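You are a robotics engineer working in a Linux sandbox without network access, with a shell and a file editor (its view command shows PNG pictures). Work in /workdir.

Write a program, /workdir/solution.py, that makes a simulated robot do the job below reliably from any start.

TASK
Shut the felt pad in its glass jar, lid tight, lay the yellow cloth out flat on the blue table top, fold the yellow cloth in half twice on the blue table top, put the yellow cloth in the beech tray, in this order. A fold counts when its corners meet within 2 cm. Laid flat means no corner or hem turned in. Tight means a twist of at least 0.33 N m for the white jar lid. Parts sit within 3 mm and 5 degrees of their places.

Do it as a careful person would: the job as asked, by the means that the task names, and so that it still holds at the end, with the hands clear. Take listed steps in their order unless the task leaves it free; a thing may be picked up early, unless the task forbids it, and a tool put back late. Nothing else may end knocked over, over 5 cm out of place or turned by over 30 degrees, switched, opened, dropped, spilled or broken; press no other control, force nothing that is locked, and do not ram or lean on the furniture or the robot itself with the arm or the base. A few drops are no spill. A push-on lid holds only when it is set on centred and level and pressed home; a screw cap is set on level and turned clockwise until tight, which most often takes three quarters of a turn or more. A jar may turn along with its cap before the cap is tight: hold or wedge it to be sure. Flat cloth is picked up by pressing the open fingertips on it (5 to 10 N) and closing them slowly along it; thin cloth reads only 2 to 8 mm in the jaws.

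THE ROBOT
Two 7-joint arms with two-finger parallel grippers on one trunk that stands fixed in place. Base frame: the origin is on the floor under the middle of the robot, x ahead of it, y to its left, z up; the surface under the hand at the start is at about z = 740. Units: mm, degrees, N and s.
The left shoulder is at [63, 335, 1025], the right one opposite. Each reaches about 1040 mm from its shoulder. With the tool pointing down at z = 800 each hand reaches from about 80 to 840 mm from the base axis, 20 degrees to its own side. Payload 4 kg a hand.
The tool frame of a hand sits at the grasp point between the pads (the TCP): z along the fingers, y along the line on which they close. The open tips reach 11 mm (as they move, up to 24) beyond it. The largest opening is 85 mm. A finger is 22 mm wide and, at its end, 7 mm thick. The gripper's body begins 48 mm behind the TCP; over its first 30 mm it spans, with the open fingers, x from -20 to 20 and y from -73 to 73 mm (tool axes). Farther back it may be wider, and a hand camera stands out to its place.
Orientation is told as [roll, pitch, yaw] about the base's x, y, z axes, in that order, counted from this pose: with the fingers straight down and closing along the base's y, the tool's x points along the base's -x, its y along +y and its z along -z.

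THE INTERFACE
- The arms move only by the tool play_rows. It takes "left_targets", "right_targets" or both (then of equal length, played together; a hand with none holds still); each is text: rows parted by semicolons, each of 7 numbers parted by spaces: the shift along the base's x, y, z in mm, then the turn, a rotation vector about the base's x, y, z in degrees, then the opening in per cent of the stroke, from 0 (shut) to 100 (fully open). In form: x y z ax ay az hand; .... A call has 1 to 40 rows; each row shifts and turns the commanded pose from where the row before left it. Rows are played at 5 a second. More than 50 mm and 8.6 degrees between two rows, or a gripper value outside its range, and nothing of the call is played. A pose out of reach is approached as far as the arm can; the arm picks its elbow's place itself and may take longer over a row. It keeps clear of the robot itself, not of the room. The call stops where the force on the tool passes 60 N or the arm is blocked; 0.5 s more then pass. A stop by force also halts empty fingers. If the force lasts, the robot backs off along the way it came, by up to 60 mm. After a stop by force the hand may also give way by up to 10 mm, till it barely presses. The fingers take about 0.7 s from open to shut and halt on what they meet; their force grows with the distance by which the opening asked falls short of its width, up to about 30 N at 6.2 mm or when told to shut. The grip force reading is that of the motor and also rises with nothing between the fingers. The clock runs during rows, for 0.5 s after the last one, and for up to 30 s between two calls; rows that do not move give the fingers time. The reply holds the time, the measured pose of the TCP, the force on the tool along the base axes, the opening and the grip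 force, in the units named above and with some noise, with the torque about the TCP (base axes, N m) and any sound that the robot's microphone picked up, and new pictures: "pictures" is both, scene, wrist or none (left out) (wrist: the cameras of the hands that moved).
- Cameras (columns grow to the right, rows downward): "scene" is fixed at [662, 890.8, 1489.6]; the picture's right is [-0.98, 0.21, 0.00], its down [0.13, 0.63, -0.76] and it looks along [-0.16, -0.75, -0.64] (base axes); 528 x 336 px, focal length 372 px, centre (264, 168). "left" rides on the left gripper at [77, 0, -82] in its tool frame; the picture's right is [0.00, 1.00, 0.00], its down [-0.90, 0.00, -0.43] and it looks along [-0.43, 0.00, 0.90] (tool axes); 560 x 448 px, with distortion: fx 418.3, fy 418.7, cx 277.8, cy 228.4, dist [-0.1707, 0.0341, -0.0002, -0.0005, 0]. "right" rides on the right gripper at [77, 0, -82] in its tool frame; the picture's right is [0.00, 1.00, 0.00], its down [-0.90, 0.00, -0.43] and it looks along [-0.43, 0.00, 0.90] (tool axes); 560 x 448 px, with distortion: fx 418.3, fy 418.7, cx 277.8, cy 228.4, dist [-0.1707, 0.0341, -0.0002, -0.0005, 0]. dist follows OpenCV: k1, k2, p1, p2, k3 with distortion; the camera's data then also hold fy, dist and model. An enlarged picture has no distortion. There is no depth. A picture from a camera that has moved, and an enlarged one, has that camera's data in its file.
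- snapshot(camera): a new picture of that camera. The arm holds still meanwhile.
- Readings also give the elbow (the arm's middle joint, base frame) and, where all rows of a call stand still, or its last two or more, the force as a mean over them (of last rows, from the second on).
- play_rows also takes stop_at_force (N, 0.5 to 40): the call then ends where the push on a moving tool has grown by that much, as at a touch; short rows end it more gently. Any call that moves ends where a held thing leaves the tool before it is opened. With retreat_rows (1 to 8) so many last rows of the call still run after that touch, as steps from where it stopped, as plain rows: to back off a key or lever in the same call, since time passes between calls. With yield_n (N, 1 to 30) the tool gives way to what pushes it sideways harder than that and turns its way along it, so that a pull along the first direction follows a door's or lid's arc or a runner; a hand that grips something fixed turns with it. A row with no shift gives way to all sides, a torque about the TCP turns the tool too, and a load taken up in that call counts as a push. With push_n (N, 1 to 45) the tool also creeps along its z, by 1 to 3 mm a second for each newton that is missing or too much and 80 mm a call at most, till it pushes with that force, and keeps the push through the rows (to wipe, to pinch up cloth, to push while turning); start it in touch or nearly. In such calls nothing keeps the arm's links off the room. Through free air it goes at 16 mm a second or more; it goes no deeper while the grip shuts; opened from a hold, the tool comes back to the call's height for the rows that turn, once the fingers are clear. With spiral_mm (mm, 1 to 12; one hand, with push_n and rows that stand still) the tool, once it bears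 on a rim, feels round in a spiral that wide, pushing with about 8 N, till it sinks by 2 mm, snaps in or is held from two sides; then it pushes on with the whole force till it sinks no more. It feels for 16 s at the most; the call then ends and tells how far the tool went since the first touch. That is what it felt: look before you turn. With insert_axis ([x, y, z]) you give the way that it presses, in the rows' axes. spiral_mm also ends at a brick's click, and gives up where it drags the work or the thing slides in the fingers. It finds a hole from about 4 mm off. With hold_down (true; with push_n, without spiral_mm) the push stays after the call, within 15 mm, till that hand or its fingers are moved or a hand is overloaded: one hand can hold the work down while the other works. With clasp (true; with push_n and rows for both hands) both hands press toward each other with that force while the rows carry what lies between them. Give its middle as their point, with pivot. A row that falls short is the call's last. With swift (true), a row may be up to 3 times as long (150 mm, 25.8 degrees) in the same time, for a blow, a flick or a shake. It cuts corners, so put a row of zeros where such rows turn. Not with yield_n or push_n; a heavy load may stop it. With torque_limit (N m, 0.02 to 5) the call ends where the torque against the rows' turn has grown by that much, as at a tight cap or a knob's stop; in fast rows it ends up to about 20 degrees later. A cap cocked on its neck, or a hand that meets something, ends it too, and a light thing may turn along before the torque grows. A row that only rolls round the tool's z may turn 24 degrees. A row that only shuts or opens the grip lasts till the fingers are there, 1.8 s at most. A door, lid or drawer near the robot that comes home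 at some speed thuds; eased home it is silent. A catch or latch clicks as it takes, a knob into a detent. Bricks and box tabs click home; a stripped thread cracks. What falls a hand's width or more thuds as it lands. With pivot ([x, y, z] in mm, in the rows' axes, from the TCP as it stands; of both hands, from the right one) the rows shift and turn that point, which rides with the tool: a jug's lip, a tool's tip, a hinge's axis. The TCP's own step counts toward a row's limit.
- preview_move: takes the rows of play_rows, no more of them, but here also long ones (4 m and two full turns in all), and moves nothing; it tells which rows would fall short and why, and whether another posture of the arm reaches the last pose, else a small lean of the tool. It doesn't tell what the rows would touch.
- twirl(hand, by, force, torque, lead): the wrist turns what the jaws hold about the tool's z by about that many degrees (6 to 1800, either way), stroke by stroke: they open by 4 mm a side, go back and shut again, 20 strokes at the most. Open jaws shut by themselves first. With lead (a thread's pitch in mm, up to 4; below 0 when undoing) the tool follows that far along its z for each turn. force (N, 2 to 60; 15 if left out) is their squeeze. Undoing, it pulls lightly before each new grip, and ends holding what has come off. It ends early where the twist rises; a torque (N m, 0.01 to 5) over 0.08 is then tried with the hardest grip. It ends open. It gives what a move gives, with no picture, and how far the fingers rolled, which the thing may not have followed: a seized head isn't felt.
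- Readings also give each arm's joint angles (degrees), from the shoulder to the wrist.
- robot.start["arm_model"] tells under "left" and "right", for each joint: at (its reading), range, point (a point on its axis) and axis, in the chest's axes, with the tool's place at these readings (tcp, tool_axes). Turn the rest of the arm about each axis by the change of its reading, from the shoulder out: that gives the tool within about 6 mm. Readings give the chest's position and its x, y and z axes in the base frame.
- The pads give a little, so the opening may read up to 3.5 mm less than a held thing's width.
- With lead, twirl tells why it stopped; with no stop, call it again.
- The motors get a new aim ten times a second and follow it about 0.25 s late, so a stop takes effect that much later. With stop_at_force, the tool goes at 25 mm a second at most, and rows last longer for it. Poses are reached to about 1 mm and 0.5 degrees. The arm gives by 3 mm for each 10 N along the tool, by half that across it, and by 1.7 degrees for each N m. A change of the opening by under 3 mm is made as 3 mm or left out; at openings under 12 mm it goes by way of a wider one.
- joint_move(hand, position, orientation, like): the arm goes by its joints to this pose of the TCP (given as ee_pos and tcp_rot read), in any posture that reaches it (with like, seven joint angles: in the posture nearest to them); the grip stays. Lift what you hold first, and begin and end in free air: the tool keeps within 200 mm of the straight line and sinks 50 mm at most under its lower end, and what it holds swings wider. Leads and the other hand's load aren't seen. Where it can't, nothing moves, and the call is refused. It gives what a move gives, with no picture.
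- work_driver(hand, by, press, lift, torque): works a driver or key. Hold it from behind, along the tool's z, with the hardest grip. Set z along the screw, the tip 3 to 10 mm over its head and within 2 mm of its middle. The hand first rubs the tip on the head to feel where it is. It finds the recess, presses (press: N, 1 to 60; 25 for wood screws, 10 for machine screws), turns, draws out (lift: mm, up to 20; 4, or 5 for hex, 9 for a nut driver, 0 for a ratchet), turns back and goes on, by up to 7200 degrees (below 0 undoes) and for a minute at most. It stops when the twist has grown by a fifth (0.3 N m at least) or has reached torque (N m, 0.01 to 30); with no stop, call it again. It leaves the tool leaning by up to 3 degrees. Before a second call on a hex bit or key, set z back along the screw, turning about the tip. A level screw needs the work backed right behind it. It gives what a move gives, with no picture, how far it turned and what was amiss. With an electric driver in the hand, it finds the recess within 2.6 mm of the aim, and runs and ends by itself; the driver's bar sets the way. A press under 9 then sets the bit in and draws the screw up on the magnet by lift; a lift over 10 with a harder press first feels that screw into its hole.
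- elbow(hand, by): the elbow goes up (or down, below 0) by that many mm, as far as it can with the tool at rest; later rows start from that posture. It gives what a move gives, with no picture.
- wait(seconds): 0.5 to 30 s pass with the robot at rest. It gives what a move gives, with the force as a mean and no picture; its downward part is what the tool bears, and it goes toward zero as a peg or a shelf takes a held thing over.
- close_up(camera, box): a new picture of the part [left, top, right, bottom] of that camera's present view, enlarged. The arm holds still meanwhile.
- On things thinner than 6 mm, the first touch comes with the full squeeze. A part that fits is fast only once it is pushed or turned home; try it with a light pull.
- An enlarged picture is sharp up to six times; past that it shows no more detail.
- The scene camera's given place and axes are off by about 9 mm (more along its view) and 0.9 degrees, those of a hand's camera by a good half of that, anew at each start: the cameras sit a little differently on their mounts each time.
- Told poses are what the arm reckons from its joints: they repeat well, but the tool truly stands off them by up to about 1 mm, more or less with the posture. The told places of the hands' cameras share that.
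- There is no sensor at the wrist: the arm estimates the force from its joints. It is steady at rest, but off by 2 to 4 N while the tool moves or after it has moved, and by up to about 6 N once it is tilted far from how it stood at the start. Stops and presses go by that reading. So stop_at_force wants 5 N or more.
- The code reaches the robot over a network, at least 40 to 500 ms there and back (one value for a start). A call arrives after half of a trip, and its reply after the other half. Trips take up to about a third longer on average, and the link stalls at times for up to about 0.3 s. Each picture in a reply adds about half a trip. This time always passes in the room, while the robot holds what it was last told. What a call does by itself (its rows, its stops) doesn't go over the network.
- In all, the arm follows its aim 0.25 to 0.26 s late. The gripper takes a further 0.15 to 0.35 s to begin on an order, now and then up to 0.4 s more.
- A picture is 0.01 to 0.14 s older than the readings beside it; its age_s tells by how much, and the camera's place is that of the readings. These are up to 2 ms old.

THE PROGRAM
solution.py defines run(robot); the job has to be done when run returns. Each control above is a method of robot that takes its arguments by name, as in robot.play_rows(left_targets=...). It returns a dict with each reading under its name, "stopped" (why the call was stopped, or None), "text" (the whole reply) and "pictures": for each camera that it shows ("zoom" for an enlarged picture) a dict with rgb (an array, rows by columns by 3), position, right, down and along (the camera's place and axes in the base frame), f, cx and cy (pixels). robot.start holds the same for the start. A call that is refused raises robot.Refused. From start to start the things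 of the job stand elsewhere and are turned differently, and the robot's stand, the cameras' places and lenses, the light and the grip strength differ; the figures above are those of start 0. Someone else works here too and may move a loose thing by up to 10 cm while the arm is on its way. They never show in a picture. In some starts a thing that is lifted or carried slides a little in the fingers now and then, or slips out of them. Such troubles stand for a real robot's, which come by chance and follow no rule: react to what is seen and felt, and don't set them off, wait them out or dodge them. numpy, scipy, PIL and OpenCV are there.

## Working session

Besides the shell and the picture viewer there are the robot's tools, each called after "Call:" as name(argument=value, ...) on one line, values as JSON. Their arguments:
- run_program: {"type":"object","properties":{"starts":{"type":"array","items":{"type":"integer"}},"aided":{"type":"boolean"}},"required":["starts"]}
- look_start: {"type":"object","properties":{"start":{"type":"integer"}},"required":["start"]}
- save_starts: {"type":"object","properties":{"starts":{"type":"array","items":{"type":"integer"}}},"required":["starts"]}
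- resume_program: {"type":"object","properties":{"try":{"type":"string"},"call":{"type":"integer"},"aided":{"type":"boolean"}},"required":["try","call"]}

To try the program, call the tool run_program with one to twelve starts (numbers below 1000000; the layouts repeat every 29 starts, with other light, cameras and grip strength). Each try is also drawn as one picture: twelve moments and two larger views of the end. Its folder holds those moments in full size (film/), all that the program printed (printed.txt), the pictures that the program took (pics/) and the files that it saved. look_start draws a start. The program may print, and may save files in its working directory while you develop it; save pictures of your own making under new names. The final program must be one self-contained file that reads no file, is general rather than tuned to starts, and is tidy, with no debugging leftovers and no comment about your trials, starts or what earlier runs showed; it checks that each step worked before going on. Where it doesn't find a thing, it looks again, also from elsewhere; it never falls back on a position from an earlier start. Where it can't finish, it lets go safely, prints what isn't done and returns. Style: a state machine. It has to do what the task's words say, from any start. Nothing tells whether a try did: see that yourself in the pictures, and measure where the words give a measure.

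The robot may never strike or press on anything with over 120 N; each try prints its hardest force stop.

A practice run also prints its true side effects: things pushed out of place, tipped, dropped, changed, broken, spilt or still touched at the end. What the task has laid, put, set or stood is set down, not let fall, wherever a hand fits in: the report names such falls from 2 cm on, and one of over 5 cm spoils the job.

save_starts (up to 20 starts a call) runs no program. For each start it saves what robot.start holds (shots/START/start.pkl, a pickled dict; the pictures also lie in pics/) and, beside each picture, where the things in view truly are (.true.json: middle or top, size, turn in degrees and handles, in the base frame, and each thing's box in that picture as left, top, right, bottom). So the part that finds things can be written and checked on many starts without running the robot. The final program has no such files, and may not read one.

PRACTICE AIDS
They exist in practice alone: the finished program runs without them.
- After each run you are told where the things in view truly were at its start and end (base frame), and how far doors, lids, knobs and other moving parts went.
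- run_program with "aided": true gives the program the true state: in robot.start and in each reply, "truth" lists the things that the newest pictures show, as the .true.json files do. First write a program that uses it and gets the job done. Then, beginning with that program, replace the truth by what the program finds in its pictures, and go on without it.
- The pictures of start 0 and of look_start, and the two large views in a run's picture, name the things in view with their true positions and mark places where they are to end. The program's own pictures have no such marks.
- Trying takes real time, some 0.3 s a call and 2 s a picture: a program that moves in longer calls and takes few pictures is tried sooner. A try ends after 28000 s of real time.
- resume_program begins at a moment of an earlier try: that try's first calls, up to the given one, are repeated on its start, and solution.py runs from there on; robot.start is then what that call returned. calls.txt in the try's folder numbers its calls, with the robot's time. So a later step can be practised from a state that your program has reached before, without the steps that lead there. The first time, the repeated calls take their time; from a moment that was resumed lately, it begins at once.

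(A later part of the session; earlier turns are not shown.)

View /workdir/out/m.png

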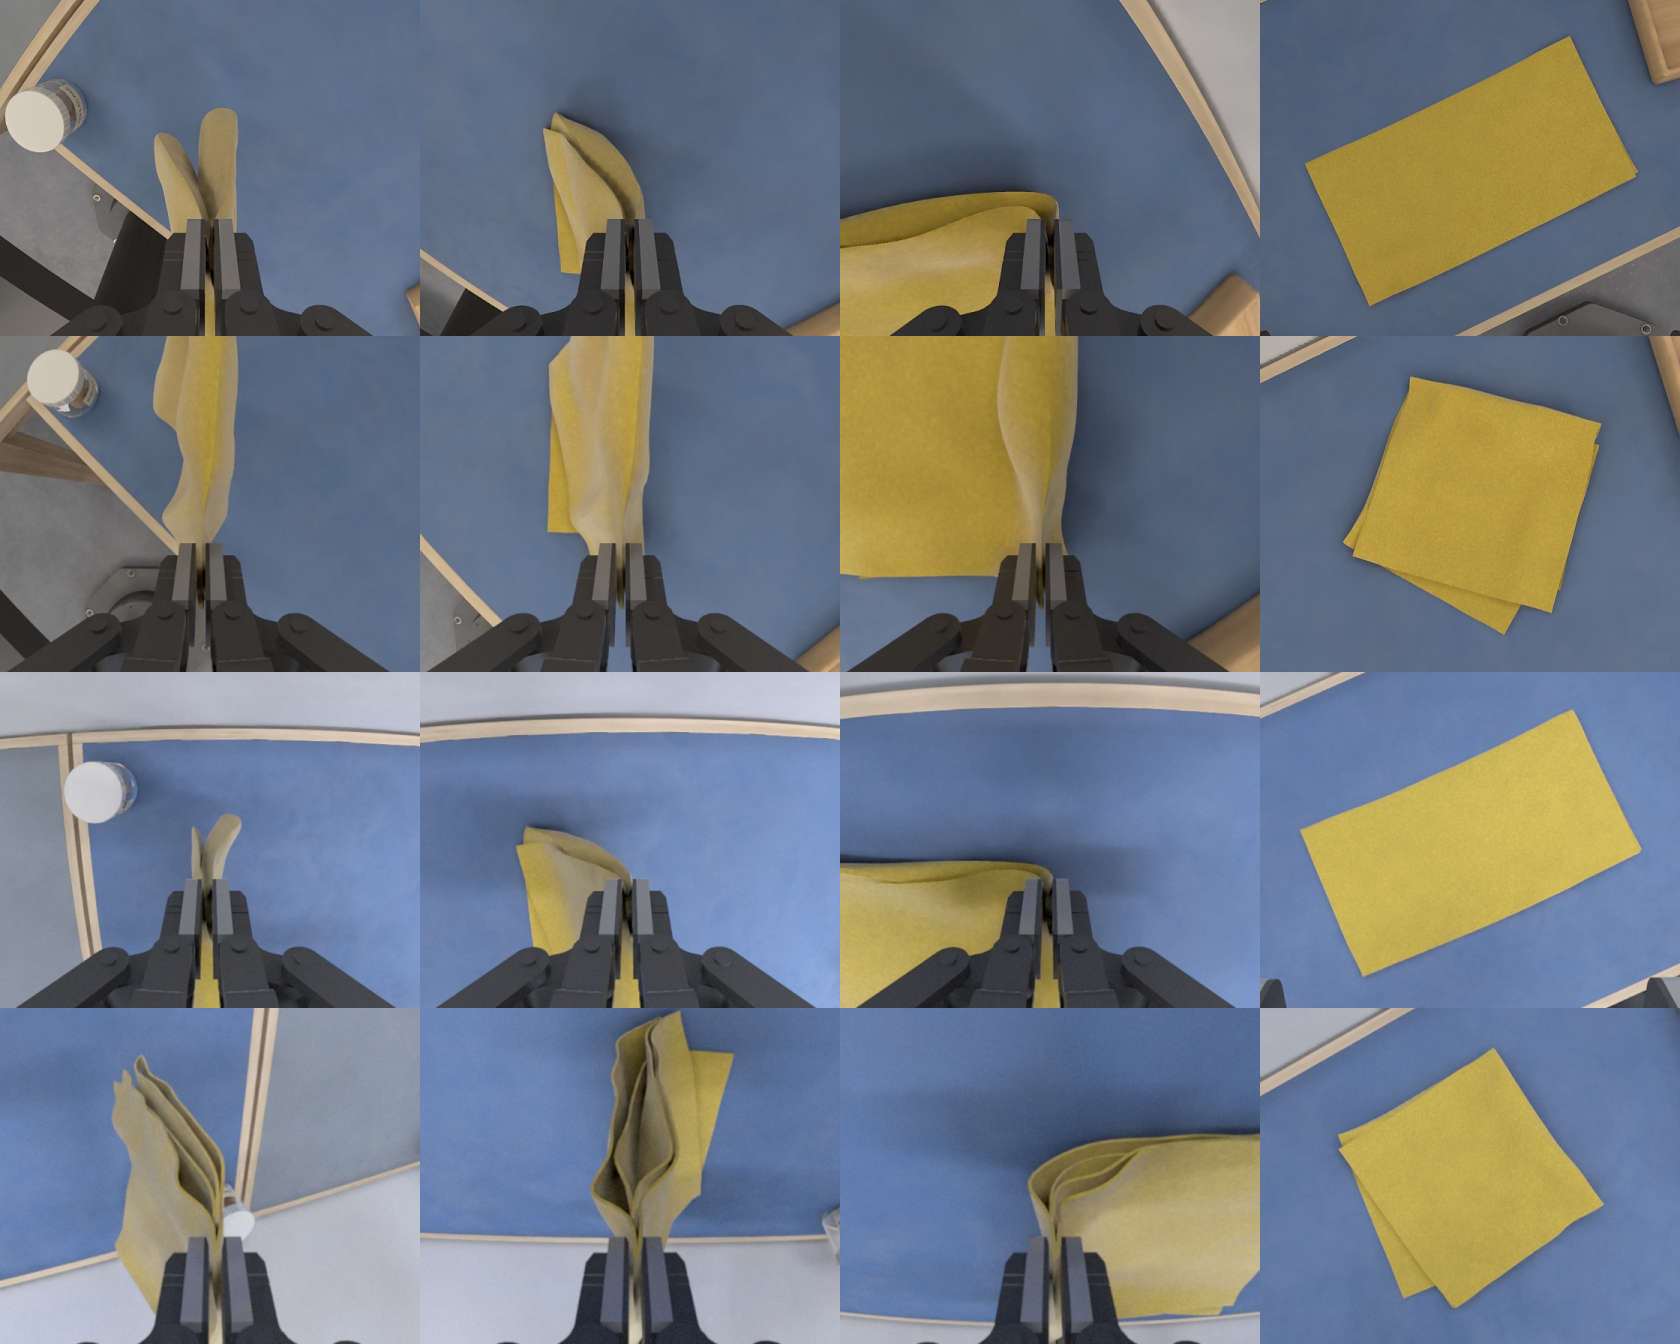

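```bash
cd /workdir && wc -l src/*.py && cat src/g_cloth.py
```

```text
   412 src/a_base.py
   143 src/b_view.py
   115 src/c_shape.py
   358 src/d_plan.py
   139 src/dev.py
   196 src/e_cell.py
   105 src/exp1.py
    37 src/exp10.py
    62 src/exp11.py
    45 src/exp12.py
    98 src/exp2.py
    32 src/exp3.py
     6 src/exp4.py
    10 src/exp5.py
    19 src/exp6.py
    16 src/exp7.py
    24 src/exp8.py
    27 src/exp9.py
    32 src/explib.py
    55 src/explib4.py
   277 src/f_jar.py
   317 src/g_cloth.py
   154 src/h_job.py
     6 src/p.py
  2685 total


# ---------------------------------------------------------------- the cloth

TENT, HOVER = 50.0, 11.0
PEEKAT = lambda cloth, tag: None
VARIANT = dict(corner={}, lay=dict(glide=55.0, short=10.0, back=6.0, smooth=14.0, ahead=6.0), fold2={})


def is_flat(outline):
    """Whether the outline is that of the whole cloth, with no corner or hem turned in."""
    corners = outline.corners()
    rim = [xy for k in range(4) for xy in np.linspace(corners[k - 1], corners[k], 9)]
    return bool(outline.whole and outline.share > 0.99 and np.abs(sides_of(corners) - np.tile(CLOTH, 2) - 1.5).max() < 10.0
                and min(outline.depth(xy) for xy in rim) > -7.0)


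def fold_miss(outline, long, short):
    """Roughly by how much the corners of a folded cloth miss each other, told by how much larger its outline is than
    `long` by `short`, where `short` is the halved side."""
    sides = sides_of(outline.corners())
    return min(max(np.hypot(2.0 * max(0.0, sides[k + 1] - short), max(0.0, sides[[k, k - 2]].max() - long)),
                   np.hypot(2.0 * max(0.0, sides[k - 1] - short), 0.0), long - sides[[k, k - 2]].min(),
                   short - sides[[k + 1, k - 1]].min()) for k in (0, 1))


def dog_ears(outline):
    """The corners that are turned in, of a cloth that lies almost flat."""
    corners = outline.corners()
    ways = [unit(unit(corners[k - 1] - corners[k]) + unit(corners[k - 3] - corners[k])) for k in range(4)]
    return [Corner(xy, left_of(inward), inward, inset=0.0, exact=True) for xy, inward in zip(corners, ways)
            if outline.share > 0.9 and outline.depth(xy) < -5.5]


def edge_corner(outline, index, sense, chord):
    along = unit(outline.way(index, sense) + chord)
    return Corner(outline.points[index], along, sense * left_of(along))


def tip_corner(outline, index):
    inward = turned(outline.way(index, 1), outline.angle(index) / 2)
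    return Corner(outline.points[index], turned(inward, 45.0), turned(inward, -45.0), 45.0)


def spreading_choices(outline, table, trail):
    """Pairs of places to take a crumpled cloth by, with their worth and whether the cloth is slack between them.
    Best are the two ends of a whole edge, next a square corner and a point far along its edge, last any two tips.
    What trailed in the last lay hung free, so its corners are true ones, and single."""
    points, count = outline.points, len(outline.points)
    tips = [i for i in outline.tips() if table.margin(points[i]) > 0.0]
    square = {i: np.exp(-((outline.angle(i) - 90.0) / 22.0) ** 2) for i in tips}
    fresh = {i: np.clip(1.0 - ((points[i] - points) @ trail).max() / 220.0, 0.0, 1.0) if trail is not None else 0.0 for i in tips}
    for i, j in itertools.permutations(tips, 2):
        chord, arc = points[j] - points[i], outline.stretch(i, 1, 0.0, 2.0 * ((j - i) % count))
        bow = np.abs((arc - points[i]) @ left_of(unit(chord))).max()
        if CLOTH[1] - 55.0 < norm(chord) < CLOTH[0] + 14.0 and bow < 45.0:
            worth = 2.4 + square[i] + square[j] + 0.7 * (fresh[i] + fresh[j]) - np.abs(CLOTH - 5.0 - norm(chord)).min() / 60.0 - bow / 50.0
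            yield worth, [edge_corner(outline, i, 1, unit(chord)), edge_corner(outline, j, -1, -unit(chord))], False
    for i, sense in itertools.product(tips, (1, -1)):
        end = (i + sense * int(outline.straight(i, sense) / 2)) % count
        length = norm(points[end] - points[i])
        flap = np.radians(np.clip(2.0 * outline.angle(end) - 180.0, 1.0, 90.0))
        length = min(length, CLOTH[1]) - 15.0 - max(0.0, min((CLOTH.mean() - length) * np.cos(flap), HEM / np.tan(flap)))
        if length > 150.0 and outline.share < 0.8:
            far = (i + sense * int(length / 2)) % count
            chord = unit(points[far] - points[i])
            yield (square[i] * (0.8 + 1.5 * length / CLOTH[0] + fresh[i]),
                   [edge_corner(outline, i, sense, chord), edge_corner(outline, far, -sense, -chord)], False)
    for i, j in itertools.combinations(tips, 2):
        apart = norm(points[i] - points[j])
        if 175.0 < apart < 400.0:
            worth = 0.3 + 0.3 * (square[i] + square[j]) + 0.4 * (square[i] * fresh[i] + square[j] * fresh[j])
            yield worth, [tip_corner(outline, i), tip_corner(outline, j)], True


class ClothWork:
    """Pinches the cloth up, lets it hang, and lays it down again: flat, folded, or in the tray."""

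    def __init__(self, cell):
        self.cell, self.arms = cell, cell.arms
        self.chance = np.random.default_rng(1)
        self.trail = None
        self.shares = []
        self.size = self.crease = None
        self.expected = None

    def zone(self):
        """The free part of the top, between the jar at its left end and the tray."""
        cell, top = self.cell, self.cell.top
        left = max([-top.half[0] + 30.0] + [top.local(xy)[0] + 68.0 for disc, xy in cell.places.items() if disc is SHUT_JAR])
        right = top.local(cell.tray.corners)[:, 0].min() - 12.0
        left = min(left, right - 425.0)
        return Patch(top.point((left + right) / 2, 0.0), top.u, np.array([(right - left) / 2, top.half[1] - 22.0]))

    def look(self, level=TOP + 2.0):
        cell = self.cell
        near = next(xy for xy in (self.expected, cell.outline and cell.outline.middle, self.zone().centre) if xy is not None)
        self.expected = None
        return cell.look_at_cloth(near, level)

    def rehearse(self, route):
        """Whether the robot itself finds that the hands can go from rest along this route, and back."""
        cell, top = self.cell, self.cell.top
        cell.retire()
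        return self.arms.can_play({side: top.way(side, self.arms.pose(side), first.raised(70.0), PINCH)
                                   + [Step(poses[side]) for poses in route] + top.way(side, route[-1][side], top.rest(side))[:2]
                                   for side, first in route[0].items()})

    def pick(self, plans):
        """The first of the plans that passes its rehearsal, or None."""
        return next((plan for plan in itertools.islice(plans, 8)
                     if self.rehearse([plan.carry.holds, *plan.lift, *plan.run])), None)

    def plan(self, outline, corners, lay):
        return self.pick(plans_to_lay(self.cell.table(), self.zone(), outline, corners, lay))

    def set_on(self, poses, gap):
        """Takes the hands to just above these poses on the cloth."""
        if not self.cell.travel({side: pose.raised(70.0) for side, pose in poses.items()}, gap):
            raise Trouble("the hands can't get to the cloth")
        self.arms.go({side: [Step(pose.raised(12.0), speed=150.0)] for side, pose in poses.items()}, tolerance=12.0)

    def press(self, holds):
        """Presses the open fingertips down on the cloth."""
        arms = self.arms
        free = {side: arms.force(side)[2] for side in holds}
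        for rows in (9, 4, 4):
            arms.play({side: [Step(rows=rows)] for side in holds}, push_n=8.0, insert_axis=DOWN)
            if all(arms.force(side)[2] > min(6.5, free[side] + 5.5) for side in holds):
                break

    def pinch(self, holds):
        """Presses the open fingertips on the cloth and closes them along it. That gets only the upper one of two loose
        layers, so a hand at such an edge waits till the other has raised both into a tent, and then shuts on that."""
        arms = self.arms
        self.set_on(holds, PINCH)
        pressing = {side: hold for side, hold in holds.items() if not hold.loose}
        self.press(pressing)
        arms.play({side: [Step(hold.gathered(arms.pose(side), 14.0), 14.0, rows=6, ramp=True), Step(rows=2)]
                   for side, hold in pressing.items()}, push_n=8.0, insert_axis=DOWN)
        arms.play({side: [Step(gap=0.0, rows=4), Step(arms.pose(side).raised(5.0)), Step(rows=2)] for side in pressing})
        PEEKAT(self, 'pinched')
        for side in holds.keys() - pressing.keys():
            other = OTHER[side]
            arms.play({other: [Step(arms.pose(other).raised(TENT), speed=60.0), Step(rows=2)],
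                       side: [Step(holds[side].raised(HOVER), 60.0)]})
            PEEKAT(self, 'tent')
            arms.play({side: [Step(gap=20.0, rows=2, ramp=True), Step(gap=0.0, rows=4)]})
            PEEKAT(self, 'shut')
        if not self.holds_all(holds):
            self.release({side: -hold.closing for side, hold in holds.items()})
            raise Trouble("the fingers caught no cloth")

    def holds_all(self, holds):
        return all(self.arms.gap(side) > 1.2 for side in holds)

    def follow(self, route, speed, pictures="none"):
        """Goes along a route with the cloth; a hand that loses it on the way goes on all the same."""
        ways = {side: [Step(poses[side], speed=speed) for poses in route] for side in route[0]}
        if pictures != "none":
            ways = {side: way + [Step(rows=3)] for side, way in ways.items()}
        for _ in range(3):
            stopped = self.arms.play(ways, pictures=pictures)
            if not stopped:
                return
            if "left the tool" not in stopped:
                break
            side = next(iter(ways))
            gaps = [norm(step.pose.p - self.arms.pose(side).p) for step in ways[side] if step.pose]
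            ways = {side: way[int(np.argmin(gaps)):] for side, way in ways.items()}
        raise Trouble(stopped)

    def release(self, outward, opening=PINCH, strokes=()):
        """Opens the fingers on the top with the inner one still, so that the outer one strokes the hem out."""
        arms = self.arms
        arms.play({side: [Step(rows=4)] for side in outward}, push_n=4.0, insert_axis=DOWN)
        shrunk = tip_length(0.0) - tip_length(opening)
        arms.play({side: [Step(arms.pose(side).shifted(at(way * opening / 2, 0.0) + shrunk * arms.pose(side).axes[:, 2]),
                               opening, rows=6, ramp=True), Step(rows=2)] for side, way in outward.items()},
                  push_n=4.0, insert_axis=DOWN)
        PEEKAT(self, 'opened')
        for stroke in strokes:
            arms.play({side: [Step(arms.pose(side).shifted(at(shift, 0.0)), speed=30.0), Step(rows=1)] for side, shift in stroke.items()},
                      push_n=6.0, insert_axis=DOWN)
        arms.play({side: [Step(arms.pose(side).raised(70.0), speed=150.0)] for side in outward})

    def stretch(self, plan):
        """Moves the hands apart till the cloth is taut between them; returns the way down for that span."""
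        carry, lay, arms = plan.carry, plan.lay, self.arms
        height = TOP + lay.tail + 70.0
        wide = replace(carry, spread=lay.span / carry.span)
        out = np.diff([carry.points(plan.hub)["left"], wide.points(plan.hub)["left"]], axis=0)[0]
        leans = wide.poses(wide.points(plan.hub), height)
        self.follow([{side: leans[side].shifted(at(out * k, 0.0)) for side, k in zip(SIDES, (-1, 1))}], 200.0)
        arms.play({side: [Step(leans[side], speed=20.0)] for side in SIDES}, stop_at_force=5.0)
        tips = [arms.pose(side).p + arms.pose(side).axes @ carry.holds[side].tip for side in SIDES]
        carry.spread = (norm(tips[0] - tips[1]) - 4.0) / carry.span
        runs = (carry.run(replace(plan.lane, start=plan.lane.start + shift, edge=plan.lane.edge + shift), lay)
                for shift in np.outer([0.0, 1.0, -1.0], unit(out) * (lay.span - carry.span * carry.spread) / 2))
        run = next(filter(None, runs), None)
        if run is None:
            raise Trouble("the cloth can't be laid at this span")
        return run

    def lay_down(self, plan):
        """Takes the cloth up and lays it out along the plan's lane."""
        carry, lane = plan.carry, plan.lane
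        self.pinch(carry.holds)
        self.follow(plan.lift, 220.0)
        run = self.stretch(plan) if plan.lay.span > carry.span > 0.0 else plan.run
        self.follow(run[:1], 180.0)
        self.arms.call("wait", seconds=0.8)
        PEEKAT(self, 'hung')
        if plan.lay.graze:
            self.follow(run[1:3], 100.0)
            PEEKAT(self, 'grazed')
        self.follow(run[3 if plan.lay.graze else 1:4], 160.0)
        PEEKAT(self, 'glide')
        self.follow(run[4:], 60.0)
        PEEKAT(self, 'landed')
        middle = np.mean([pose.p[:2] for pose in run[-1].values()], axis=0)
        across = left_of(lane.way)
        strokes = [{side: lane.way * plan.lay.ahead + across * np.sign(across @ (pose.p[:2] - middle)) * plan.lay.smooth
                    for side, pose in run[-1].items()}] if plan.lay.smooth else []
        self.release({side: -turned(hold.closing, carry.turn) if hold.gather else lane.way for side, hold in carry.holds.items()},
                     PINCH, strokes)
        self.trail, self.expected = lane.way, lane.edge + lane.way * plan.lay.length / 2

    def sweep(self, corners, outline):
        """Opens the fingers on the cloth at each of the corners, so that the outer one strokes a dog-ear out."""
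        for corner in corners:
            for holds in sorted(pinches(self.cell.table(), [corner], outline, 1.0), key=cost_of):
                (side, hold), = holds.items()
                shut = hold.gathered(hold, 0.0)
                if self.rehearse([{side: shut}, {side: hold.shifted(at(-10.0 * hold.closing, 0.0))}]):
                    self.set_on({side: shut}, 0.0)
                    self.press(holds)
                    self.release({side: -hold.closing}, 70.0)
                    break

    def spread_out(self, outline):
        """One round of opening the cloth up. After rounds that gained nothing, it is shaken up by one tip."""
        table, zone, plans = self.cell.table(), self.zone(), []
        self.shares.append(outline.share)
        near_misses = sum(share > 0.85 for share in self.shares)
        stuck = near_misses > 8 or len(self.shares) > 3 and max(self.shares[-3:]) < min(self.shares[-4] + 0.04, 0.8)
        whim = 2.5 if near_misses > 3 and outline.share > 0.85 else 0.3
        choices = [(worth + self.chance.uniform(0.0, whim if worth > 2.6 else 0.3), corners, slack)
                   for worth, corners, slack in spreading_choices(outline, table, self.trail)]
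        for worth, corners, slack in sorted([] if stuck else choices, key=lambda choice: -choice[0])[:14]:
            if plans and (len(plans) > 2 or worth < max(plan[0] for plan in plans)):
                break
            apart = norm(corners[0].point - corners[1].point)
            whole = apart > CLOTH[1] - 28.0 and not slack
            length = CLOTH.sum() - min(CLOTH, key=lambda side: abs(side - apart)) if whole else CLOTH[0]
            if whole and outline.share > 0.7:
                corners = [replace(corner, **VARIANT["corner"]) for corner in corners]
            for span in (370.0, 290.0) if slack else (378.0, 0.0) if whole else (0.0,):
                lay = Lay(zone, length, min(max(apart, span) + 70.0 * (not whole), 390.0), corners[0].outer + (HEM - 7.0) * ray(corners[0].angle * whole)[0],
                          span=span, fussy=0.3 if slack else 1.0, **(VARIANT["lay"] if whole else {}))
                plan = self.plan(outline, corners, lay)
                if plan:
                    plans.append((worth - plan.cost / 130.0, plan))
                    break
        if not plans:
            self.shares.clear()
            return self.drag(outline, self.chance.permutation(outline.tips()))
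        self.lay_down(max(plans, key=lambda plan: plan[0])[1])

    def drag(self, outline, tips):
        """Lifts the cloth with one hand by the first of these tips that can be had, and lays it along the front."""
        table, zone = self.cell.table(), self.zone()
        front = Patch(zone.point(0.0, -50.0), zone.u, zone.half - [0.0, 50.0])
        for index in tips:
            corners = [tip_corner(outline, index)]
            plan = table.margin(corners[0].point) > -25.0 and self.plan(outline, corners, Lay(front, CLOTH[0], 200.0, fussy=0.2))
            if plan:
                return self.lay_down(plan)
        raise Trouble("no part of the cloth can be pinched")

    def shove(self, outline):
        """Takes the tip of the heap that lies nearest to the small things over to the heap's far side."""
        cell = self.cell
        things = np.array(list(cell.places.values()))
        zone = self.zone()
        back = Patch(zone.point(zone.half[0] - 120.0, 60.0), zone.u, np.array([120.0, zone.half[1] - 60.0]))
        for index in sorted(outline.tips(), key=lambda i: cdist(outline.points[i:i + 1], things).min()):
            corners = [tip_corner(outline, index)]
            plan = self.plan(outline, corners, Lay(back, 200.0, 150.0, fussy=0.2))
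            if plan:
                return self.lay_down(plan)
        raise Trouble("the cloth can't be got out of the way")

    def fold(self, outline, sides, crease, bias):
        """Lifts the cloth by both ends of its middle line, so that the halves hang evenly, and lays it down so.
        The lower half takes the longer way round the fingers, so it is given `bias` more. Tells whether there was a way."""
        plans = [plans_to_fold(self.cell.table(), self.zone(), self.cell.tray, outline, k, crease) for k in sides]
        plan = self.pick(heapq.merge(*plans))
        if plan is None:
            return False
        upper = at(turned(-plan.lane.way, -plan.carry.turn), 0.0)
        plan.carry.holds = {side: hold.shifted(upper * bias) for side, hold in plan.carry.holds.items()}
        self.lay_down(plan)
        self.size, self.crease, self.trail = (plan.lay.width, plan.lay.length), plan.lane.way, None
        return True

    def tow(self, outline, tows_from):
        """Takes the folded cloth by its last crease and draws it along. Tells whether there was a way."""
        for holds, route, way in routes_to_tow(self.cell.table(), outline, self.crease, tows_from)[:6]:
            if self.rehearse([holds, *route]):
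                self.pinch(holds)
                self.follow(route[:-1], 130.0)
                self.follow(route[-1:], 60.0)
                self.release(dict.fromkeys(holds, way), 34.0)
                self.crease, self.expected = way, next(iter(route[-1].values())).p[:2] - 55.0 * way
                return True
        return False
```

```bash
cd /workdir && cat src/d_plan.py
```

```text
# ---------------------------------------------------------------- planning a lay

PINCH = 50.0  # the opening with which the fingers are set on the cloth
GATHER = 18.0  # how far the hand follows the outer finger in, so that the inner one stands still
HEM = 66.0  # the cloth between its edge and the inner finger
SCOOP = 35.0  # how much of the folded cloth the fingers scoop up
TRAIL = 145.0  # how far behind the hand the point lies that drawn cloth turns about
ROLL, CREST, TUG = 12.0, 100.0, 100.0
LEANS = [(a, b) for a in range(-72, 73, 12) for b in range(-60, 61, 12) if np.hypot(a, b) < 74]


@dataclass
class Pinch(Pose):
    """Open fingertips on the cloth: the way that they gather it, how far the hand follows, the place where they
    end up holding it, that point of the tool, and the corner's `loose` and `roll`."""
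    closing: np.ndarray = None
    gather: float = 0.0
    point: np.ndarray = None
    tip: np.ndarray = None
    loose: bool = False
    roll: float = 0.0

    def gathered(self, pose, gap):
        """Where the hand that stands at `pose` is to be when its fingers have closed to `gap`."""
        tips = pose.p + pose.axes @ [self.tip[0], 0.0, tip_length(PINCH)] + at(self.closing * self.gather, 0.0)
        return Pose(tips, pose.heading, pose.lean + self.closing * self.roll).carrying([self.tip[0], 0.0, tip_length(gap)])


def pinch_offers(corner, outline, sense, fussy):
    """Ways to pinch the cloth at a corner, with the camera to one side (sense 1 or -1) of the closing line.
    The hand leans only across that line, so that both fingertips touch."""
    slides = sorted(itertools.product(range(0, 61, 6), range(0, 31, 6)), key=norm)
    gather = GATHER * (corner.outer > -PINCH / 2)
    offers = []
    for angle in corner.angle + np.array([0.0] if corner.exact else [0.0, 15.0, -15.0, 30.0, -30.0, 45.0, -45.0, 67.0, -67.0, 90.0]):
        c, s = ray(angle)
        closing = c * corner.inward + s * corner.along
        first = corner.point + corner.along * (corner.inset + abs(s) * PINCH / 2) + corner.inward * (corner.outer + abs(c) * PINCH / 2)
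        spots = (first + a * corner.along + b * corner.inward for a, b in slides)
        spot = next((p for p in spots if corner.exact or min(outline.depth(p + k * closing * PINCH / 2) for k in (-1, 1)) > 2.0), None)
        if spot is None:
            continue
        heading = bearing(closing) + 90.0 * sense
        for tilt in np.arange(-48.0, 49.0, 8.0):
            edge = -11.0 * np.sign(tilt)
            cost = 0.5 * abs(tilt) + fussy * abs(angle - corner.angle) + 0.5 * norm(spot - first)
            pinch = Pinch(at(spot, TOP + 1.0), heading, ray(heading) * tilt + closing * corner.roll / 2, cost, closing, gather,
                          spot + closing * gather, np.array([edge, 0.0, tip_length(0.0)]), corner.loose, corner.roll)
            offers.append(pinch.carrying([edge, 0.0, tip_length(PINCH)]))
    return offers


def pinches(table, corners, outline, fussy):
    """All the sets of pinches, by hand, with which one or two corners can be taken."""
    offers = [{sense: pinch_offers(corner, outline, sense, fussy) for sense in (1, -1)} for corner in corners]
    found = (table.choose({side: offer[sense] for side, offer, sense in zip(sides, offers, senses)}, PINCH)
             for sides in itertools.permutations(SIDES, len(corners))
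             for senses in itertools.product((1, -1), repeat=len(corners)))
    return [holds for holds in found if holds]


def cost_of(poses):
    return sum(pose.cost for pose in poses.values())


def unwinds(first, second):
    """Whether a wrist would have to go the long way round between two sets of poses."""
    return any(abs(spin(side, second[side]) - spin(side, pose)) > 150.0 for side, pose in first.items())


@dataclass
class Lane:
    """Where cloth is laid: the hands start above `start` and go along `way`; its trailing edge ends at `edge`."""
    start: np.ndarray
    edge: np.ndarray
    way: np.ndarray
    over_edge: bool
    cost: float


@dataclass
class Lay:
    """What is to be done with the cloth: it is `length` long, `head` of it in the fingers or ahead of them, and `width`
    wide, and is to lie on the `floor` within `area`; the hands may first pull it taut, `span` apart at the most."""
    area: Patch
    length: float
    width: float
    head: float = HEM
    span: float = 0.0
    fussy: float = 1.0
    glide: float = 34.0
    back: float = 0.0
    smooth: float = 0.0
    ahead: float = 0.0
    short: float = 20.0
    pitch: float = 0.0
    graze: float = 0.0
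    drags: tuple = (90.0, 50.0, 20.0)

    @property
    def tail(self):
        return self.length - self.head

    def lanes(self, table):
        area = self.area
        for angle in np.arange(0.0, 360.0, 22.5):
            way = turned(area.u, angle)
            over_edge = bool(way @ table.v > 0.99)
            for drag in (0.0,) if over_edge else self.drags:
                length = self.length + drag
                slack = area.half - (np.abs(ray(angle)) * length + np.abs(ray(angle + 90.0)) * self.width) / 2
                if slack.min() < 0.0:
                    continue
                for u, v in itertools.product(*(np.linspace(-s, s, 1 + 2 * int(np.ceil(s / 70))) for s in slack)):
                    edge = area.point(u, v) - way * (length / 2 - drag)
                    back = table.local(edge)[1] + table.half[1] + 22.0 if over_edge else drag or 115.0
                    cost = (0.0 if over_edge else 23.0 + 0.3 * (self.drags[0] - drag)) + 8.0 * (np.abs([u, v]) >= slack).sum()
                    yield Lane(edge - way * back, edge, way, over_edge, cost + 0.01 * np.hypot(u, v))


@dataclass
class Carry:
    """Cloth in one or both hands. The line between them is to be turned by `turn`, and made `spread` times as long."""
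    table: Table
    holds: dict
    turn: float
    spread: float = 1.0

    @property
    def middle(self):
        return np.mean([hold.point for hold in self.holds.values()], axis=0)

    @property
    def span(self):
        return 2.0 * norm(next(iter(self.holds.values())).point - self.middle)

    def points(self, middle, short=0.0):
        """The places of the hands round a middle, with `short` degrees of the turn still to come."""
        return {side: middle + turned(hold.point - self.middle, self.turn - short) * self.spread
                for side, hold in self.holds.items()}

    def poses(self, points, z, short=0.0, opening=0.0, pitch=0.0):
        """Poses that hold the cloth at these points. With an opening, they are to let go there: the fingertips'
        lowest corner is at z, and either finger has that much room."""
        offers, touching = {}, opening > 0.0
        for side, hold in self.holds.items():
            heading = hold.heading + self.turn - short
            first = hold.lean @ ray(hold.heading)
            outward = -pitch * np.sign(hold.closing @ left_of(ray(hold.heading)))
            offers[side] = []
            for a, b in LEANS:
                cost = 0.5 * abs(a) + 0.2 * abs(a - first) + (1.5 if touching else 0.7) * abs(b - outward)
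                pose = Pose(at(points[side], z), heading, turned(np.array([a, b], float), heading), cost)
                rise = 11.0 * abs(pose.axes[2, 0]) + hold.tip[0] * pose.axes[2, 0] + 8.0 * abs(pose.axes[2, 1])
                offers[side].append(pose.carrying(hold.tip - pose.axes[2] * rise * touching))
        return self.table.choose(offers, 2.0 * opening)

    def route(self, marks):
        """Poses for each of the marks, or None if one is out of reach or a wrist would have to unwind on the way."""
        found = []
        for mark in marks:
            poses = self.poses(*mark)
            if not poses or found and unwinds(found[-1], poses):
                return None
            found.append(poses)
        return found

    def lift(self, hub, lay):
        """Up from the top and round, till the cloth hangs free over the hub."""
        height = lay.tail + 70.0
        parts = np.linspace(0.0, 1.0, 2 + int(abs(self.turn) / 30.0 + 1.0))
        return self.route((self.points(self.middle + (hub - self.middle) * part, short),
                           TOP + 60.0 + (height - 60.0) * min(1.0, 1.6 * part), short)
                          for part, short in zip(parts, self.turn * (1.0 - parts)))

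    def run(self, lane, lay):
        """From hanging free, down along the lane to the floor. The cloth's end brushes the floor first, or its edge."""
        if lane.over_edge:
            hang = min(200.0, lay.tail - 50.0)
            marks = [(lane.start, hang), (lane.start + lane.way * 0.85 * hang, lay.glide + 6.0)]
        else:
            graze = max(60.0, norm(lane.edge - lane.start) - 30.0) if lay.graze else 60.0
            marks = [(lane.start, lay.tail + 12.0 + lay.graze), (lane.start + lane.way * graze, lay.tail - 18.0 + lay.graze)]
        marks = [(self.points(xy), TOP + z) for xy, z in [(lane.start, lay.tail + 70.0), *marks]]
        marks.append((self.points(lane.edge + lane.way * (lay.tail - lay.short)), TOP + lay.glide, 0.0, 0.0, lay.pitch))
        end = self.points(lane.edge + lane.way * (lay.tail - lay.back))
        if lay.pitch:
            marks.append((end, TOP + 5.0, 0.0, 1.0, lay.pitch))
        return self.route(marks + [(end, TOP + 5.0, 0.0, PINCH)])


def strain(side, xy):
    """Roughly how many degrees the hand has to lean to get there."""
    return max(0.0, norm(xy - SHOULDER[side][:2]) - 660.0) / 5.0


@dataclass(eq=False)
class Plan:
    lay: Lay
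    carry: Carry
    lane: Lane
    hub: np.ndarray
    cost: float
    lift: list = None
    run: list = None

    def __lt__(self, other):
        return self.cost < other.cost

    @property
    def wide(self):
        """The carry with the hands as far apart as they may come."""
        return replace(self.carry, spread=max(1.0, self.lay.span / max(self.carry.span, 1.0)))


def drafts(table, zone, outline, corners, lay):
    """Pairings of pinches and lanes, with a first guess of their cost.
    A held hem comes out flat only if it lands the same side up as it lay, which is what sets the turn."""
    spots, lanes = zone.grid(30.0, -110.0).reshape(-1, 2), list(lay.lanes(table))
    for holds in pinches(table, corners, outline, lay.fussy):
        points = [hold.point for hold in holds.values()]
        body = corners[0].inward if len(points) == 1 else left_of(unit(points[1] - points[0]))
        bodies = [body * np.sign(body @ (outline.middle - points[0]))] if next(iter(holds.values())).gather else [body, -body]
        hub = min(spots, key=lambda xy: max(norm(xy - SHOULDER[side][:2]) for side in holds) + 0.3 * norm(xy - zone.centre))
        for lane, body in itertools.product(lanes, bodies):
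            turn = wrap(bearing(-lane.way) - bearing(body))
            plan = Plan(lay, Carry(table, holds, turn), lane, hub, cost_of(holds) + lane.cost + abs(turn) / 9.0)
            strains = [strain(side, xy) for middle in (lane.start, lane.edge + lane.way * lay.tail)
                       for side, xy in plan.wide.points(middle).items()]
            if max(strains) < 75.0 and (len(points) == 1 or abs(turn) < 140.0):
                yield replace(plan, cost=plan.cost + 0.5 * sum(strains))


def repriced(plans, surcharge, patience):
    """The plans, which come cheapest first, in the order that they have with a surcharge; None rules a plan out.
    The cheapest so far is given out at the latest when `patience` of them are waiting."""
    waiting = []
    for plan in plans:
        while waiting and (waiting[0].cost <= plan.cost or len(waiting) > patience):
            yield heapq.heappop(waiting)
        more = surcharge(plan)
        if more is not None:
            plan.cost += more
            heapq.heappush(waiting, plan)
    yield from sorted(waiting)


def plans_to_lay(table, zone, outline, corners, lay, after=lambda plan: 0.0):
    """Ways to take the cloth by the corners and lay it, the cheapest first. `after` tells what a plan costs later on."""
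    lifts = {}

    def work_out(plan):
        wide, key = plan.wide, (id(plan.carry.holds), round(plan.carry.turn))
        if key not in lifts:
            lifts[key] = wide.poses(wide.points(plan.hub), TOP + lay.tail + 70.0) and plan.carry.lift(plan.hub, lay)
        plan.lift = lifts[key]
        plan.run = plan.lift and wide.run(plan.lane, lay)
        return 0.5 * cost_of(plan.run[-1]) if plan.run and not unwinds(plan.lift[-1], plan.run[0]) else None

    plans = repriced(sorted(drafts(table, zone, outline, corners, lay)), after, 1000)
    return repriced(itertools.islice(plans, 400), work_out, 14)


def middle_line(corners, k, crease=None):
    """The two ends of the line that halves the k-th side of a rectangle and the opposite one, to be pinched astride.
    If the cloth has a crease toward some way, its layers are loose at the other end."""
    ends = [(corners[i] + corners[(i + 1) % 4]) / 2 for i in (k, (k + 2) % 4)]
    along = unit(ends[1] - ends[0])
    return [Corner(end, way, left_of(along), inset=11.0, outer=-PINCH / 2, exact=True, loose=crease is not None and way @ crease > 0.0)
            for end, way in zip(ends, (along, -along))]


def plans_to_fold(table, zone, tray, outline, k, crease):
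    """Ways to halve the k-th side of the cloth, the cheapest first, with a look ahead to the next step: the pinch for
    the second fold, or if there is a crease already, the way into the tray."""
    corners, costs = outline.corners(), {}
    lengths = sides_of(corners)
    length, width = lengths[[k, k - 2]].mean() / 2, lengths[[k - 1, k - 3]].mean()

    def next_step(plan):
        lane = plan.lane
        key = tuple(np.round(np.concatenate([lane.edge / 30.0, lane.way * 10.0])))
        if key not in costs and crease is None:
            strip = Patch(lane.edge + lane.way * length / 2, left_of(lane.way), np.array([width, length]) / 2).corners
            costs[key] = min(map(cost_of, pinches(table, middle_line(strip, 0), Outline(strip), 3.0)), default=500.0)
        elif key not in costs:
            hitch = lane.edge + lane.way * (length - SCOOP + TUG)
            found = tows(table, tray, hitch, lane.way, length) if zone.margin(hitch + lane.way * (SCOOP + 25.0)) > 0.0 else ()
            costs[key] = min((tow.cost for tow in found), default=500.0) + 150.0 * lane.over_edge
        return costs[key]

    lay = Lay(zone, length, width, head=PINCH / 2, **(VARIANT["fold2"] if crease is not None else {}))
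    return plans_to_lay(table, zone, outline, middle_line(corners, k, crease), lay, next_step)


@dataclass
class Tow:
    """The places of a hand that draws the folded cloth along, its heights, and by how much the cloth has turned at each."""
    places: np.ndarray
    heights: np.ndarray
    turns: np.ndarray
    cost: float = 0.0


def tugs(hitch, crease, _):
    """A short pull straight on."""
    yield Tow(hitch + np.outer([0.5 * TUG, TUG - 10.0, TUG], crease), TOP + np.array([24.0, 24.0, 7.0]), np.zeros(3))


def tow_to(goal, way, hitch, crease, lead, ahead):
    """The places of a hand that draws the cloth, never pushing it, to arrive along `way`, and the cloth's heading at each.
    It goes `lead` steps straight on, and then aims at the line of arrival, so many mm `ahead`."""
    places, headings = [hitch], [bearing(crease)]
    while (goal - places[-1]) @ way > 1.0 and len(places) < 24:
        aim = goal - way * max(0.0, (goal - places[-1]) @ way - ahead)
        off = np.clip(wrap(bearing(aim - places[-1]) - headings[-1]), -85.0, 85.0) * (len(places) > lead)
        step = ray(headings[-1] + off) * min(40.0, norm(goal - places[-1]))
        places.append(places[-1] + step)
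        headings.append(headings[-1] + wrap(bearing(step + ray(headings[-1]) * TRAIL) - headings[-1]))
    return np.array(places[1:]), np.array(headings[1:])


def tows(top, tray, hitch, crease, length):
    """The ways into the tray, for cloth that is held at `hitch` and trails `length` back from its crease."""
    for way in (tray.u, tray.v, -tray.u, -tray.v):
        rim, goal = tray.centre - way * TRAY_HALF.mean(), tray.centre + way * (length / 2 - SCOOP + 5.0)
        if (rim - hitch) @ way < 20.0 or way @ top.u < 0.6:
            continue
        for lead, ahead in itertools.product(range(5), (50.0, 100.0, 200.0)):
            places, headings = tow_to(goal, way, hitch, crease, lead, ahead)
            over = int(np.argmax((places - rim) @ way > 0.0))
            skew, aside = abs(wrap(headings[over] - bearing(way))), abs((places[over] - rim) @ left_of(way))
            turns = headings - bearing(crease)
            if norm(places[-1] - goal) < 1.0 and skew < 35.0 and aside < 25.0 and top.margin(places) > 40.0:
                rising = np.interp([tray.margin(xy) for xy in places], [-120.0, -45.0], [24.0, CREST])
                heights = TOP + np.minimum(rising, np.interp(np.linalg.norm(places - goal, axis=1), [0.0, 150.0], [40.0, CREST]))
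                heights[-1] = TRAY_FLOOR + 7.0
                yield Tow(places, heights, turns, 0.4 * np.abs(np.diff(turns, prepend=0.0)).sum() + skew + aside + 0.5 * len(places))


def routes_to_tow(table, outline, crease, tows_from):
    """Pinches at the middle of the last crease, with routes along the tows and the way that the cloth then points; the
    cheapest first. The cloth never hangs free, for then its inner layer would slide out."""
    corners, found = outline.corners(), []
    k = min(range(4), key=lambda k: side_corners(corners, k)[0].inward @ crease)
    ends, length = side_corners(corners, k), sides_of(corners)[[k - 1, k - 3]].mean()
    middle = replace(ends[0], point=(ends[0].point + ends[1].point) / 2, inset=0.0, outer=SCOOP - PINCH, exact=True, roll=ROLL)
    for holds in pinches(table, [middle], outline, 1.0):
        (side, hold), = holds.items()
        for tow in sorted(tows_from(hold.point, -hold.closing, length), key=lambda tow: tow.cost)[:4]:
            carry = Carry(table, holds, tow.turns[-1])
            marks = [({side: xy}, z, carry.turn - turn) for xy, z, turn in zip(tow.places, tow.heights, tow.turns)]
            route = carry.route([({side: hold.point}, max(TOP + 20.0, tow.heights[0] - 30.0), carry.turn), *marks[:-1], (*marks[-1], 34.0)])
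            if route:
                found.append((hold.cost + tow.cost + np.mean([cost_of(poses) for poses in route]), holds, route, turned(-hold.closing, carry.turn)))
    return [item[1:] for item in sorted(found, key=lambda item: item[0])]
```

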